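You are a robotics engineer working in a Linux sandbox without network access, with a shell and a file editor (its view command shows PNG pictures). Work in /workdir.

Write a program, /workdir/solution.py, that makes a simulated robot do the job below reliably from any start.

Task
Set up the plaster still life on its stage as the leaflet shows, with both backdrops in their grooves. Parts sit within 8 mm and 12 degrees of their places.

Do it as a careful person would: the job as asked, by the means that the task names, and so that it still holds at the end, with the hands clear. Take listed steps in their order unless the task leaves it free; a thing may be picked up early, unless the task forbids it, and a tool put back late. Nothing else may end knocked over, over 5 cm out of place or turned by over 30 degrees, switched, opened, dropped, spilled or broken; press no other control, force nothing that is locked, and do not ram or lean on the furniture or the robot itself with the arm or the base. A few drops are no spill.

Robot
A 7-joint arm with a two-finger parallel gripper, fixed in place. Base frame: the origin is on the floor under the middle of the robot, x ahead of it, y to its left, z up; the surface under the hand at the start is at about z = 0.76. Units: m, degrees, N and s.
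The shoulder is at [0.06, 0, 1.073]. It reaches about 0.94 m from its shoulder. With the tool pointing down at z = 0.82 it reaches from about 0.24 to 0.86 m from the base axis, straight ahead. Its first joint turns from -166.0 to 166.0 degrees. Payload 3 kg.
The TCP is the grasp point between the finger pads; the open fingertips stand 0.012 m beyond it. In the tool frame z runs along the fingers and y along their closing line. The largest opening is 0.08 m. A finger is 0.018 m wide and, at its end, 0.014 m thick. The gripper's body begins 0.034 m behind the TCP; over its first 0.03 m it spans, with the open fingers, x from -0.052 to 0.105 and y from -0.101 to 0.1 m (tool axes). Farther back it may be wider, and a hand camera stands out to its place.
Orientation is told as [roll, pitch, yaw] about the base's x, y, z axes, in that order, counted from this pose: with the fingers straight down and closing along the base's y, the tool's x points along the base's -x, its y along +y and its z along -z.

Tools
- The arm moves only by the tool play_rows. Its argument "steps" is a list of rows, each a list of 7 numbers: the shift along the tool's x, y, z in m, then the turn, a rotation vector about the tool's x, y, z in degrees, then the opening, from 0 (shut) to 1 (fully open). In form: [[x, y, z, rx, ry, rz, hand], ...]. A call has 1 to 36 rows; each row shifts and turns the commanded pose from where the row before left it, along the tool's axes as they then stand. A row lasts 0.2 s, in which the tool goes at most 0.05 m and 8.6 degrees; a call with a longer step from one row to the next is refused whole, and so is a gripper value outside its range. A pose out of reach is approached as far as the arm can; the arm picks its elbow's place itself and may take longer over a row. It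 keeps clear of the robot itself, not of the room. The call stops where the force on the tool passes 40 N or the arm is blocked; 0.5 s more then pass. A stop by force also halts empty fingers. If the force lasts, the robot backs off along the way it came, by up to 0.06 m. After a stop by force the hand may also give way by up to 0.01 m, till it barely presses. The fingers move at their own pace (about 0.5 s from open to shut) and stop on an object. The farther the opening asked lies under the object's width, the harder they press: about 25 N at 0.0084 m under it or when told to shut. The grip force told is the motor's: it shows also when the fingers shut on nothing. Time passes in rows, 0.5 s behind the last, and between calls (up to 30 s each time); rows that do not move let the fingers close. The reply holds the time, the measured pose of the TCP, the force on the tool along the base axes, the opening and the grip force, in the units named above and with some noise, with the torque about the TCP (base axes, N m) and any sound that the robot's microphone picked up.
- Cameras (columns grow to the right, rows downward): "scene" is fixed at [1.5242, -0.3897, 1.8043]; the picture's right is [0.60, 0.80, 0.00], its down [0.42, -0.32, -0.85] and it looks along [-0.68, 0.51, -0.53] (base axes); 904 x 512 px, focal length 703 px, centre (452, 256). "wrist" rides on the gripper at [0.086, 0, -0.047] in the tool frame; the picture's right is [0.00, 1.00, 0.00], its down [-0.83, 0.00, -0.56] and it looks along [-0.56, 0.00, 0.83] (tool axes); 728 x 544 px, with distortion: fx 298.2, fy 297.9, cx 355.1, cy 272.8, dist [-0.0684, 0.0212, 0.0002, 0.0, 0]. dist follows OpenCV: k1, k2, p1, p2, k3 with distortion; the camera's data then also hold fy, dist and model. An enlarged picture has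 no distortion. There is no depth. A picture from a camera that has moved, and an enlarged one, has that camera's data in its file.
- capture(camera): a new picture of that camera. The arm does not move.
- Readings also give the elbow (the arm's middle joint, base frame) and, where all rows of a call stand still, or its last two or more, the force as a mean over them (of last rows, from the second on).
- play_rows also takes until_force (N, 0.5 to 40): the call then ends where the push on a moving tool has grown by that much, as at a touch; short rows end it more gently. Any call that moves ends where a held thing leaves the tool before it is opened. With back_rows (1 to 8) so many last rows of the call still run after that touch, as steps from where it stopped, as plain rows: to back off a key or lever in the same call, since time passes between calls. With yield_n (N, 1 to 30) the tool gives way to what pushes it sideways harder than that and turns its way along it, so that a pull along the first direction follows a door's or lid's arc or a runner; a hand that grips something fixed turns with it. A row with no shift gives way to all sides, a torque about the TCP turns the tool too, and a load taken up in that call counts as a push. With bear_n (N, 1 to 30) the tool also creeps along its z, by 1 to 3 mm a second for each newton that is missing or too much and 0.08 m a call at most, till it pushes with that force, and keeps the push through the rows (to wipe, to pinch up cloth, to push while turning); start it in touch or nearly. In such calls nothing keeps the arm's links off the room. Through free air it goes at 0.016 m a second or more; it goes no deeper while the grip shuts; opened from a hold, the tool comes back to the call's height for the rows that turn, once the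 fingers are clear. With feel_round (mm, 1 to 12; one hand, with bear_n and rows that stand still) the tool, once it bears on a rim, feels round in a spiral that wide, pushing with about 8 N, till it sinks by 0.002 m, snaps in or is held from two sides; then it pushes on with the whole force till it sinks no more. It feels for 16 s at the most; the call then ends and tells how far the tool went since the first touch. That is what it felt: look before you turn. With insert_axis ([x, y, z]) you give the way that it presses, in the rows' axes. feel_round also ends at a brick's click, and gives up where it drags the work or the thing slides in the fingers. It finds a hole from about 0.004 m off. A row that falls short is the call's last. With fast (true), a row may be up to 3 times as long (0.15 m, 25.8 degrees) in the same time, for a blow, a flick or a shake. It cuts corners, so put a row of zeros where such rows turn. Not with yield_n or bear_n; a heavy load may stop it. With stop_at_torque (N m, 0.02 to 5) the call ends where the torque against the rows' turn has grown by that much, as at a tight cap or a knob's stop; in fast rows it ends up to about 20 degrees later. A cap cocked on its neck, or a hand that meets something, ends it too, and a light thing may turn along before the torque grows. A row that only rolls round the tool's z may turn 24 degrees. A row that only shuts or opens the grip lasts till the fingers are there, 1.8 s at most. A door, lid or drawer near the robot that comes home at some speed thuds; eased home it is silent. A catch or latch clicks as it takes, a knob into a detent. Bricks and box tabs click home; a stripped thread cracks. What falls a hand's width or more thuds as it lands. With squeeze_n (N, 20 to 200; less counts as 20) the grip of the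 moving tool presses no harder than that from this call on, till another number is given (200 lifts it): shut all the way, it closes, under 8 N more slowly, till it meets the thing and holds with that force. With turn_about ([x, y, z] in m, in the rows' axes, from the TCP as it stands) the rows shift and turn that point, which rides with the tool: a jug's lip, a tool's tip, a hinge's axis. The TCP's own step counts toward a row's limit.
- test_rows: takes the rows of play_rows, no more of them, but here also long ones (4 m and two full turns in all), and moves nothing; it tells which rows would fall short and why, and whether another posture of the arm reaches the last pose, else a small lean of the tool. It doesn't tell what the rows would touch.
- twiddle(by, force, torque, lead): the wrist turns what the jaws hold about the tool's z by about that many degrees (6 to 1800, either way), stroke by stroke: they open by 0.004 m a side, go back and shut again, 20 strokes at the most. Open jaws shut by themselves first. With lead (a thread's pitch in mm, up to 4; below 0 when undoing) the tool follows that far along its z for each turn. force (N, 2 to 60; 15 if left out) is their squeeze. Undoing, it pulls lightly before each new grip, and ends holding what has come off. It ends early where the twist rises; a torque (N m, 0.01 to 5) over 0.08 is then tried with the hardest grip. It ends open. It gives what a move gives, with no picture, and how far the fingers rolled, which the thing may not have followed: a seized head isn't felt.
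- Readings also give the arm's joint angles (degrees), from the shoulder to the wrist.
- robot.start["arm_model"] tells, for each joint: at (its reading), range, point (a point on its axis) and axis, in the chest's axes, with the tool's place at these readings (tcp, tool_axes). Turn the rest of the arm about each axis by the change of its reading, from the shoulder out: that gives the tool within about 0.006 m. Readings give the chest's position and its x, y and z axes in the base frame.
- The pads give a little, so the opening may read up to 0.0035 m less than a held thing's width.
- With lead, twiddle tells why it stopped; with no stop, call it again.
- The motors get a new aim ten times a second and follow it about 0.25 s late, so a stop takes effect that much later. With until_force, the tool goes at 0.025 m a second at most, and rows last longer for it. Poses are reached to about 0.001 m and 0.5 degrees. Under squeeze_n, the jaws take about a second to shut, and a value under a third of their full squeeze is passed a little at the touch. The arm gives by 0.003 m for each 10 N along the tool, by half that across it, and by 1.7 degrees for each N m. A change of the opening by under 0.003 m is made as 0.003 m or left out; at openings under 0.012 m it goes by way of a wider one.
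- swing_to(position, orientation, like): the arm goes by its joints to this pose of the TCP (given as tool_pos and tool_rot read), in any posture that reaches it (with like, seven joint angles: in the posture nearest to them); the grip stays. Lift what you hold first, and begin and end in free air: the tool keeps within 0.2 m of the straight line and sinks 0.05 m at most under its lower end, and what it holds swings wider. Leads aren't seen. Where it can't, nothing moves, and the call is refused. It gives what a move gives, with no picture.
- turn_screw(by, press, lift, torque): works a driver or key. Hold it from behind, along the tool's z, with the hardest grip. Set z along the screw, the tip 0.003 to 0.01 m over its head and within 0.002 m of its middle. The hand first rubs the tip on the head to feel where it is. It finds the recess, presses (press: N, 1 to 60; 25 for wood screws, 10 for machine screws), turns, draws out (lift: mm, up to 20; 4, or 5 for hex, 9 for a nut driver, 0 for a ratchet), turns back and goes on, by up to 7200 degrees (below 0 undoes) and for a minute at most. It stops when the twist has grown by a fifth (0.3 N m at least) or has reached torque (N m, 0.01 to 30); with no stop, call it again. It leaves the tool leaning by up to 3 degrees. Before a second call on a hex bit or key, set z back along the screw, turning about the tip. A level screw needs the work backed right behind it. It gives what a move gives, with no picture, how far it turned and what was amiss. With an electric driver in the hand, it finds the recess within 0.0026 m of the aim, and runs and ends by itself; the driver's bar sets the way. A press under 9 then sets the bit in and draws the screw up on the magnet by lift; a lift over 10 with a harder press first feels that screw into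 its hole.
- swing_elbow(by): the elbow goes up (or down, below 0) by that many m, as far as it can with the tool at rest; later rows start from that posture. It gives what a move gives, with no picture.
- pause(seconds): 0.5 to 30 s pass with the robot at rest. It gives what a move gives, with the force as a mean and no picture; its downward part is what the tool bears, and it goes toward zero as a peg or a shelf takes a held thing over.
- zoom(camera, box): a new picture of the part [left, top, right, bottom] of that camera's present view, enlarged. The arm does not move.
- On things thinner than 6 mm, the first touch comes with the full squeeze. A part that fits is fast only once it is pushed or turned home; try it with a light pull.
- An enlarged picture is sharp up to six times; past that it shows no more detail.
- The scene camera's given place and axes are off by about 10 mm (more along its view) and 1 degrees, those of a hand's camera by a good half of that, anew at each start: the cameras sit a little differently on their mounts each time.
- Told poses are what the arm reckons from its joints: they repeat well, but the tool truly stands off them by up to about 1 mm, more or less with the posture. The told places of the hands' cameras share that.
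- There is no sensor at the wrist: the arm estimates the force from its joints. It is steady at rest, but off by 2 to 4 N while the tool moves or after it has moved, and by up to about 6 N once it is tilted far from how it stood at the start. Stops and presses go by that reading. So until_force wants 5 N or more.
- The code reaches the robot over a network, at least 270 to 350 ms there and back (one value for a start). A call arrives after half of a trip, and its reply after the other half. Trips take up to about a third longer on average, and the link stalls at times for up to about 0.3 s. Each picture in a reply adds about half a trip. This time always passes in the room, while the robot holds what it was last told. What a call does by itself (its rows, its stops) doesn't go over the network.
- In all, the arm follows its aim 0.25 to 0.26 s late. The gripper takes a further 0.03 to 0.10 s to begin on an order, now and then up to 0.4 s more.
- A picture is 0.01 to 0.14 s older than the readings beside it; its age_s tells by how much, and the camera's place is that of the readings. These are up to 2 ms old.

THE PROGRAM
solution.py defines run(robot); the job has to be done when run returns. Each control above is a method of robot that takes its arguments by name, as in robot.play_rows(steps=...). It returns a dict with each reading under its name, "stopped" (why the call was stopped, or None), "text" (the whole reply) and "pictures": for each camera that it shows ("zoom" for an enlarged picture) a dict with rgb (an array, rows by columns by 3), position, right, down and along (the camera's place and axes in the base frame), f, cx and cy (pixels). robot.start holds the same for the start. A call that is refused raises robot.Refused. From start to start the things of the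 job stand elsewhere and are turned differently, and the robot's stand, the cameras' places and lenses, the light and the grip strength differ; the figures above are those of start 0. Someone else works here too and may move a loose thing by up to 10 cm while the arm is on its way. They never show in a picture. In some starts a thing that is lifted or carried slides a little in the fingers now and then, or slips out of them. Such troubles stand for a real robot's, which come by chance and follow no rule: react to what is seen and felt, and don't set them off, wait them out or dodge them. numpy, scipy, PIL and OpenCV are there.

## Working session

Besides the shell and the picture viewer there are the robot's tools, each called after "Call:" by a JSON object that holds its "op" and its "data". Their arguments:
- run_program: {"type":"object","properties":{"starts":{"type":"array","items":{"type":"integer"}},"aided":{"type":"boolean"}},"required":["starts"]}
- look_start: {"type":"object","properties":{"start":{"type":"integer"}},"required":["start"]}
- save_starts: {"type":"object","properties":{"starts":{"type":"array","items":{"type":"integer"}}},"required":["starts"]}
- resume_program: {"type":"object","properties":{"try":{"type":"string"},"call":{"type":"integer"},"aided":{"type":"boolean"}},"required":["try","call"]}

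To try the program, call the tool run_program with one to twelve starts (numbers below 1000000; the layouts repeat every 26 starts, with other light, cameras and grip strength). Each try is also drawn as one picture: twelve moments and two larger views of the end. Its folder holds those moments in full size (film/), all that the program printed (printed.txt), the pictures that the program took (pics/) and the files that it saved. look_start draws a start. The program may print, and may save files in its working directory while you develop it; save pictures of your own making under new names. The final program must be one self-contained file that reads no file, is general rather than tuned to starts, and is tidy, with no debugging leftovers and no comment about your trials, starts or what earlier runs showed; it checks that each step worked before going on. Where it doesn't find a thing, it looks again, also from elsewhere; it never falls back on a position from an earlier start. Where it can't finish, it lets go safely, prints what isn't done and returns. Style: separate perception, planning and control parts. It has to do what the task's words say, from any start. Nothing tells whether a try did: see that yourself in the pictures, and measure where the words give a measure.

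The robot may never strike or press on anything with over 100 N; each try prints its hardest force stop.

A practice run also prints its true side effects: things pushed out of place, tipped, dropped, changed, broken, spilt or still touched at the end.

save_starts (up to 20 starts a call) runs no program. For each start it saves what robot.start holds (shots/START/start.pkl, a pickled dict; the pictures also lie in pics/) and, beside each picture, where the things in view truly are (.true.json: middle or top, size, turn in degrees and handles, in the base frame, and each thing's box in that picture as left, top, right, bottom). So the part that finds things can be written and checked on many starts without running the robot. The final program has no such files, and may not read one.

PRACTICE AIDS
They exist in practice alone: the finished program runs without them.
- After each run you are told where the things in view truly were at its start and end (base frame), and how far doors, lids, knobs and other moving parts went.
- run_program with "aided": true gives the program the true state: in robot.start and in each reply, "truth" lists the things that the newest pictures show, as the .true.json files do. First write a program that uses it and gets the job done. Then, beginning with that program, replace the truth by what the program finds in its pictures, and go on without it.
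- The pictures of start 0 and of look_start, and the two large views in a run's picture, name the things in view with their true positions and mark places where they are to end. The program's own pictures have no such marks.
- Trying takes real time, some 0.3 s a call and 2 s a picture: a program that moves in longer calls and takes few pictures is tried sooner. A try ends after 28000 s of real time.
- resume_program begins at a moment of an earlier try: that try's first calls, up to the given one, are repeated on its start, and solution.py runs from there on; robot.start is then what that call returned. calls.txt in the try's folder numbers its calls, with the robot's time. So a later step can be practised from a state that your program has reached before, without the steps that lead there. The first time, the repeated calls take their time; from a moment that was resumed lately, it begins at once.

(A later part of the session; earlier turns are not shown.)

View /workdir/dev/s.png

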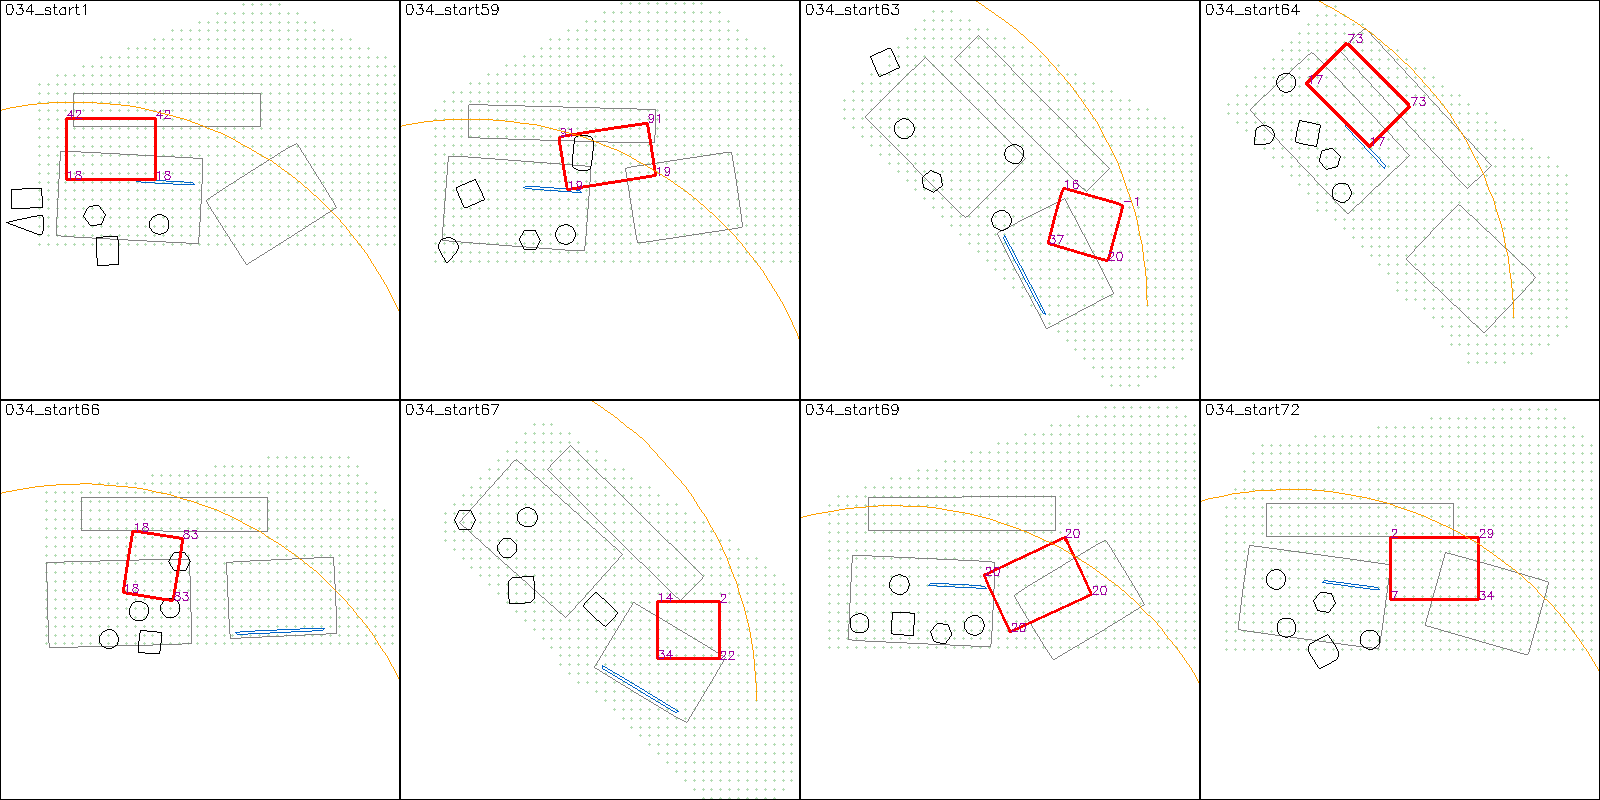

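```bash
cd /workdir; wc -l src/*; cat src/80_job.py
```

```text
   113 src/10_geometry.py
   138 src/15_things.py
   321 src/20_vision.py
   362 src/30_finding.py
    81 src/40_kinematics.py
   177 src/45_room.py
   102 src/50_grasps.py
   421 src/55_planner.py
   106 src/57_routes.py
   173 src/60_arm.py
   296 src/70_lookout.py
   391 src/80_job.py
  2681 total


# ======================================================================================
# Control: handling the things
# ======================================================================================

CARRY_HOVER = 0.045
BESIDE_GROOVE = 0.008
MOST_SLIDE = 0.005
LOOSE_OPENING = 0.01
PULL_PRESS, PULL_FORCE = 0.006, 25.0

# How far to the side of a groove, and how far short of its end, a backdrop's corner is aimed at each try.
GROOVE_TRIES = ((0.0, 0.006), (0.002, 0.014), (-0.002, 0.026), (0.004, 0.038), (-0.004, 0.038))

# How far a corner is pressed on, and drawn to either side, to find a groove that it has missed.
SWEEPS = ((0.0015, 0.004), (0.0025, 0.0065))


class Hands:
    """Takes things, carries them, sets them down and pushes them."""

    def __init__(self, mover, planner, lookout):
        self.arm, self.mover, self.planner, self.lookout, self.scene = mover.arm, mover, planner, lookout, mover.scene

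    def check_base(self, T):
        """Makes sure of the stage or the cast board if the pose is on it; tells whether it was where it had been."""
        return all(self.lookout.confirm(base) for base in BASES if self.scene.is_over(base, T))

    def take(self, name, plan):
        """Goes above a thing, checks that it is still there, grips it, checks the grip and lifts it."""
        grasp, grip = plan.grasp, inverse(plan.pick.place) @ plan.pick.tool
        self.arm.set_opening(grasp.span + 2 * FINGER_ROOM)
        self.mover.go(plan.pick, HOVER)
        if not (self.lookout.confirm(name) if name in PARTS else self.check_base(plan.pick.place)):
            raise Setback(f"the {name} is not where it was")
        alike = self.scene.poses[name] @ SYMMETRIES[name]
        tool = alike[np.argmin(pose_gap(alike, plan.pick.place)[1])] @ grip
        self.mover.slide(shifted(tool, 0.045 * way_out(tool)))
        self.mover.slide(tool)
        self.arm.settle(tool)
        off = inverse(self.arm.tool) @ tool
        self.arm.set_opening(0.0)
        trace("grip", name, self.arm.opening, grasp.width, self.arm.force)
        if abs(self.arm.opening - grasp.width) > 0.006 or self.arm.opening < 0.002:
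            self.scene.doubted.add(name)
            raise Setback(f"the fingers did not close on the {name} as expected")
        self.scene.held = Held(name, pose(None, off[:3, 3] * [1, 0, 1]) @ inverse(grasp.tool), grasp)
        del self.scene.poses[name]
        self.arm.move([shifted(self.arm.tool, 0.016 * UP), shifted(self.arm.tool, CARRY_HOVER * UP)], [0.004, SLOW])

    def pry(self, name, plan):
        """Slides a finger under the rim of a fallen backdrop, grips it there and raises it."""
        self.arm.set_opening(plan.opening)
        self.mover.go(plan, HOVER)
        self.mover.slide(plan.tool)
        self.scene.doubted.add(name)
        self.arm.move([plan.scoop[0], plan.scoop], 0.003, until_force=GUARD_FORCE)
        self.arm.narrow(0.016, plan.hoist[0])
        self.arm.set_opening(0.0)
        trace("hook", self.arm.opening, self.arm.force)
        self.scene.held = Held(name, inverse(plan.grasp.tool), plan.grasp)
        del self.scene.poses[name]
        self.arm.move([plan.hoist], 0.004)
        trace("pried", self.arm.opening, self.arm.force)
        self.check_hold()

    def holds(self):
        return self.scene.held is not None and self.arm.opening > max(0.002, 0.4 * self.scene.held.grasp.width)

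    def check_hold(self):
        if not self.holds():
            raise Setback(f"the {self.scene.held.name} slipped out of the fingers")

    def release(self, T):
        """Lets go of the held thing, which should be at this pose."""
        name, _, grasp = self.scene.held
        self.scene.held = None
        self.scene.put(name, T)
        self.arm.set_opening(max(self.arm.opening, grasp.span) + 2 * RELEASE_ROOM)
        self.mover.rise(HOVER)

    def anchored(self, T):
        """A function that gives this pose anew when the stage or the cast board under it has been measured anew."""
        for base in BASES:
            if self.scene.is_over(base, T):
                local = inverse(self.scene.poses[base]) @ T
                return lambda: self.scene.poses[base] @ local
        return lambda: T

    def carry_to(self, target):
        """Brings the held thing above its target, checking that on the way; gives the tool's pose at the target."""
        name, held, grasp = self.scene.held
        grasp = grasp._replace(tool=inverse(held))
        for _ in range(3):
            around = self.planner.surroundings()
            stance = self.planner.stance(name, only(target()), grasp, RELEASE_ROOM, around, q_now=self.arm.joints)
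            if stance is None:
                raise Setback(f"the {name} can't be set down as it is held")
            trace("carry", stance.cost, tilt_of(stance.tool), stance.joints[3])
            grip = inverse(stance.place) @ stance.tool
            for stop_above in (True, False):
                self.mover.go(stance._replace(tool=target() @ grip), CARRY_HOVER, stop_above)
                self.check_hold()
                arrived = pose_gap(target() @ grip, self.arm.tool)[0] < CARRY_HOVER + 0.005
                if not self.check_base(target()):
                    break
                if arrived:
                    return target() @ grip
        raise Setback(f"the place for the {name} could not be made sure of")

    def set_down(self, target):
        """Lowers the held part till it stands on something, and lets go."""
        name = self.scene.held.name
        tool = self.carry_to(target)
        self.mover.slide(shifted(tool, 0.035 * UP), 0.004)
        self.arm.settle(shifted(tool, 0.035 * UP))
        touched = self.arm.lower(tool[2, 3], 0.009)
        trace("set down", (self.arm.tool - tool)[:3, 3] * 1000, self.arm.force, touched)
        self.check_hold()
        if not touched:
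            self.scene.doubted.update({RESTS_ON.get(name)} & set(self.scene.poses))
            raise Setback(f"there was nothing to set the {name} on")
        self.release(target())

    def insert(self, slot):
        """Sets the held backdrop into a groove, and lets go.

        One corner goes in first and is slid to the groove's end; then the other one is swung down."""
        name = self.scene.held.name
        for aside, run_up in GROOVE_TRIES:
            seated = shifted(self.carry_to(slot), aside * slot()[:3, 1])
            along, tipped = self.planner.lead_in(slot(), seated, self.arm.joints, run_up)
            short = shifted(tipped, -run_up * along)
            top = self.touch_beside(slot(), short)
            if top is not None and top > GROOVE_DEPTH + MOST_SLIDE:
                self.regrip(slot(), seated, top)
                top = self.touch_beside(slot(), short)
            if top is not None and self.dip(shifted(short, top * UP), slot()[:3, 1]):
                over = OVERRUN * along + (top - BITE) * UP
                self.arm.move([shifted(tipped, over), shifted(seated, over)], 0.003)
                floor = shifted(seated, OVERRUN / 2 * along + (top - GROOVE_DEPTH) * UP)
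                self.arm.follow([floor, shifted(floor, -0.003 * UP)], CREEP, until_force=TOUCH_FORCE)
                trace("down", (inverse(slot()) @ self.arm.tool - inverse(slot()) @ floor)[:3, 3] * 1000, self.arm.force)
                self.check_hold()
                return self.release(slot())
            self.arm.move([shifted(self.arm.tool, (seated[2, 3] + CARRY_HOVER - self.arm.tool[2, 3]) * UP)], SLOW)
        raise Setback(f"the {name} did not go into its groove")

    def touch_beside(self, slot, tool, height=CARRY_HOVER):
        """Touches down next to a groove, from this height; gives how far above the pose the tool then is, or None."""
        base = self.scene.poses["stage" if self.scene.is_over("stage", slot) else "board"]
        inward = slot[:3, 1] * np.sign((base - slot)[:3, 3] @ slot[:3, 1])
        self.mover.slide(shifted(tool, BESIDE_GROOVE * inward + height * UP), 0.004)
        touched = self.arm.lower(tool[2, 3] + GROOVE_DEPTH, 0.015)
        self.check_hold()
        trace("beside", (self.arm.tool - tool)[2, 3] * 1000, touched)
        return (self.arm.tool - tool)[2, 3] if touched else None

    def regrip(self, slot, seated, top):
        """Squares up a backdrop that has slid down: lets it stand between the loosened fingers, and grips it anew."""
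        top = self.touch_beside(slot, seated, top + 0.02)
        if top is not None:
            self.arm.loosen(LOOSE_OPENING, shifted(self.arm.tool, (GROOVE_DEPTH - top) * UP))
            self.arm.set_opening(0.0)
            trace("regrip", (self.arm.tool - seated)[2, 3] * 1000, self.arm.opening, self.arm.force)
            self.check_hold()

    def dip(self, mouth, across):
        """Given the tool's pose with a corner at a groove's mouth: tells whether that could be lowered into it."""
        above, inside = shifted(mouth, 0.003 * UP), shifted(mouth, -BITE * UP)
        self.arm.move([shifted(self.arm.tool, 0.003 * UP), above], 0.004)
        self.arm.settle(above, 0.0004)
        for sweep in (*SWEEPS, None):
            self.arm.follow([inside], CREEP, until_force=TOUCH_FORCE)
            trace("dip", (self.arm.tool - mouth)[:3, 3] @ across * 1000, (self.arm.tool - mouth)[2, 3] * 1000, self.arm.force)
            self.check_hold()
            if self.arm.tool[2, 3] < inside[2, 3] + 0.002:
                return True
            if sweep:
                press, width = sweep
                self.arm.follow([shifted(mouth, side * width * across - press * UP) for side in (0, 1, -1, 0)], CREEP)
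        return False

    def put(self, T):
        """Puts the held thing at this pose."""
        (self.insert if self.scene.held.name in BACKDROPS else self.set_down)(self.anchored(T))

    def shove(self, push):
        """Lowers the fingertips beside a thing, pushes it, and draws back and up."""
        self.mover.slide(push.tool)
        self.arm.follow([push.end], 0.003, until_force=GUARD_FORCE)
        back = shifted(self.arm.tool, 0.006 * unit((push.tool - push.end)[:3, 3]))
        self.arm.move([back, shifted(back, HOVER * UP)], SLOW)

    def drag(self, pull):
        """Sets a fingertip's corner into a groove, draws the stage along by it, and rises."""
        way = (pull.end - pull.tool)[:3, 3]
        self.mover.slide(shifted(pull.tool, 0.02 * UP))
        if self.arm.lower(pull.tool[2, 3] - PULL_HOVER, 0.006):
            trace("hooked", (self.arm.tool - pull.tool)[2, 3] * 1000 + 5, self.arm.force)
            pressed = shifted(self.arm.tool, -PULL_PRESS * UP)
            stopped = self.arm.follow([pressed, shifted(pressed, way)], 0.003, until_force=PULL_FORCE)
            trace("drawn", stopped, self.arm.force)
        self.arm.move([shifted(self.arm.tool, HOVER * UP)], SLOW)

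    def let_go(self):
        """After a setback: puts aside what the hand still holds, opens it and draws it up."""
        if self.holds():
            try:
                self.put_back()
            except Setback as setback:
                print(f"Setback: {setback}.")
        if self.scene.held:
            name, held, _ = self.scene.held
            if self.holds():
                self.arm.lower(TABLE + 0.06, 0.05)
            T = self.arm.tool @ held
            self.release(pose(turn(UP, yaw_of(T)), np.append(T[:2, 3], BOARD_TOP + HALF_HEIGHT[name])))
            self.scene.doubted.add(name)
        else:
            if self.arm.hand == 0 and self.arm.opening > 0.002:
                self.arm.set_opening(self.arm.opening + 2 * FINGER_ROOM)
            if self.arm.tool[2, 3] < VIEWING_FLOOR + 0.03:
                self.mover.rise(HOVER)

    def put_back(self):
        name, held, grasp = self.scene.held
        self.mover.rise(0.03)
        rests = self.planner.rests(name)
        stance = self.planner.stance(name, rests, grasp._replace(tool=inverse(held)), RELEASE_ROOM, self.planner.surroundings())
        if stance is None and name in LYING:
            rests = self.planner.lying_rests(name)
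            stance = self.planner.stance(name, rests, grasp._replace(tool=inverse(held)), RELEASE_ROOM, self.planner.surroundings())
        if stance is None:
            raise Setback(f"there is no place to put the {name} aside")
        self.put(stance.place)


# ======================================================================================
# The job
# ======================================================================================

PLACE_DISTANCE, PLACE_ANGLE = 0.006, 9.0
STAGE_ALLOWANCE = 0.045
MOST_STEPS, MOST_SETBACKS, MOST_REPEATS = 40, 14, 4


class Job:
    """Sets up the still life, step by step as the leaflet shows."""

    def __init__(self, robot):
        kinematics = Kinematics(robot.start)
        self.scene, self.arm = Scene(), Arm(robot)
        self.planner = Planner(kinematics, self.scene)
        self.mover = Mover(self.arm, Navigator(kinematics, self.scene))
        self.lookout = Lookout(Eyes(robot, self.arm), self.mover)
        self.hands = Hands(self.mover, self.planner, self.lookout)
        self.stage_judged_at, self.stage_drawn_by = None, np.zeros(3)

    def in_place(self, name):
        """Whether a thing was in its place when it was last seen."""
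        if name not in self.scene.poses or "stage" not in self.scene.poses:
            return False
        distance, angle = misplacement(name, self.scene.poses[name], self.scene.goal(name))
        if name in BACKDROPS:
            return distance < 0.004 and angle < 1.0
        return distance < PLACE_DISTANCE and angle < PLACE_ANGLE

    def to_do(self):
        return [name for name in PLACES if not self.in_place(name) or name in self.scene.doubted]

    def run(self):
        """Works till all is seen to be in place, or till it has no more tries."""
        self.lookout.survey()
        setbacks, trouble_at = [], None
        for _ in range(MOST_STEPS):
            try:
                if trouble_at is not None:
                    self.lookout.look_back(trouble_at)
                    trouble_at = None
                if self.to_do():
                    self.step(self.to_do()[0])
                if not self.to_do():
                    self.lookout.inspect()
                if not self.to_do():
                    return
            except Setback as setback:
                print(f"Setback: {setback}.")
                setbacks.append(str(setback))
                trouble_at = self.arm.tool[:3, 3]
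                self.hands.let_go()
                if len(setbacks) > MOST_SETBACKS or setbacks.count(setbacks[-1]) > MOST_REPEATS:
                    return

    def step(self, name):
        """One move toward a thing's being in its place."""
        trace("STEP", name)
        for other in PLACES:
            may_be_covered = other in PARTS and any(self.scene.slot_of(plate) is None for plate in BACKDROPS)
            if not self.scene.knows(other) and not may_be_covered:
                self.lookout.examine(other)
        self.bring_stage_near()
        if self.in_place(name):
            return
        stranded = self.planner.stranded_by(name, self.to_do())
        if stranded:
            return self.move(stranded, Planner.way_aside)
        if name != "cube" or not self.cube_is_pushable():
            self.move(name, Planner.way_to_stage)
        if name == "cube" and self.cube_is_pushable():
            self.push_cube()

    def move(self, name, way, depth=0):
        """Moves a thing by a way of the planner's, or first what hinders that; and checks where it ends."""
        self.arm.set_opening(FULL_OPENING)
        self.lookout.examine(name)
        plan = way(self.planner, name, self.arm.joints)
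        if plan is None:
            hindrance = self.planner.hindrance(name, way) if depth < 2 else None
            trace("hindrance", name, hindrance)
            if hindrance is None:
                raise Setback(f"there is no way to move the {name}")
            return self.move(hindrance, Planner.way_aside, depth + 1)
        trace("plan", name, self.scene.is_over("stage", plan.target), plan.cost, plan.grasp.tool[:3, 3] * 1000,
              tilt_of(plan.grasp.tool), type(plan).__name__, tilt_of((plan if isinstance(plan, Pry) else plan.pick).tool), angle_between(plan.target[:3, 2], UP))
        target = self.hands.anchored(plan.target)
        (self.hands.pry if isinstance(plan, Pry) else self.hands.take)(name, plan)
        self.hands.put(target())
        self.arm.set_opening(FULL_OPENING)
        self.lookout.examine(name)
        trace("placed", name, misplacement(name, self.scene.poses[name], target()))

    def bring_stage_near(self):
        """Draws the stage toward the robot while the steps to come would be out of easy reach."""
        first = self.scene.poses["stage"]
        if self.stage_judged_at is not None and pose_gap(first, self.stage_judged_at)[0] < 0.008:
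            return
        for _ in range(8):
            before = self.scene.poses["stage"]
            wish = self.planner.stage_wish(self.to_do(), STAGE_ALLOWANCE - np.linalg.norm(self.stage_drawn_by))
            trace("wish", wish)
            pull = None if wish is None else self.planner.stage_pull(pose(first[:3, :3], before[:3, 3] + wish))
            if pull is None:
                break
            trace("stage pull", pull.cost, (pull.end - pull.tool)[:3, 3] * 1000, tilt_of(pull.tool), pull.joints[3])
            self.arm.set_opening(pull.opening)
            self.mover.go(pull, HOVER)
            if self.hands.check_base(before):
                self.hands.drag(pull)
                self.lookout.search_base("stage")
                self.stage_drawn_by += (self.scene.poses["stage"] - before)[:3, 3]
        self.stage_judged_at = self.scene.poses["stage"]

    def cube_is_pushable(self):
        """Whether the cube stands on the stage, in line before its square."""
        goal, cube = self.scene.goal("cube"), self.scene.poses["cube"]
        side, short, height = apply(inverse(goal), cube[:3, 3])
        return (-0.11 < short < -0.002 and abs(side) < 0.005 - 0.3 * short and abs(height) < 0.006
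                and misplacement("cube", cube, goal)[1] < 25 and self.planner.room_at("cube", np.array([cube, goal])).min() > 0)

    def push_cube(self):
        """Slides the cube into the corner between the backdrops, where the hand has no room to hold it."""
        self.arm.set_opening(FULL_OPENING)
        for _ in range(4):
            goal, cube = self.scene.goal("cube"), self.scene.poses["cube"]
            if pose_gap(cube, goal)[0] > 0.03:
                goal = shifted(goal, -0.018 * goal[:3, 1])
            push = self.planner.cube_push(cube, goal, self.arm.joints)
            if not np.isfinite(push.cost):
                raise Setback("the cube can't be pushed to its place")
            self.mover.go(push, HOVER)
            if not (self.hands.check_base(goal) and self.lookout.confirm("cube")):
                raise Setback("the cube is not where it was")
            self.hands.shove(push)
            self.scene.put("cube", goal)
            self.lookout.examine("cube")
            trace("pushed", (inverse(self.scene.goal("cube")) @ self.scene.poses["cube"])[:3, 3] * 1000)
            if not self.cube_is_pushable():
                return


def run(robot):
    job = Job(robot)
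    try:
        job.run()
    except (Setback, Impasse) as reason:
        print(f"Gave up: {reason}.")
        with suppress(Setback, Impasse):
            job.hands.let_go()
    print("Not done: " + ", ".join(job.to_do()) + "." if job.to_do() else "The still life is set up.")
```

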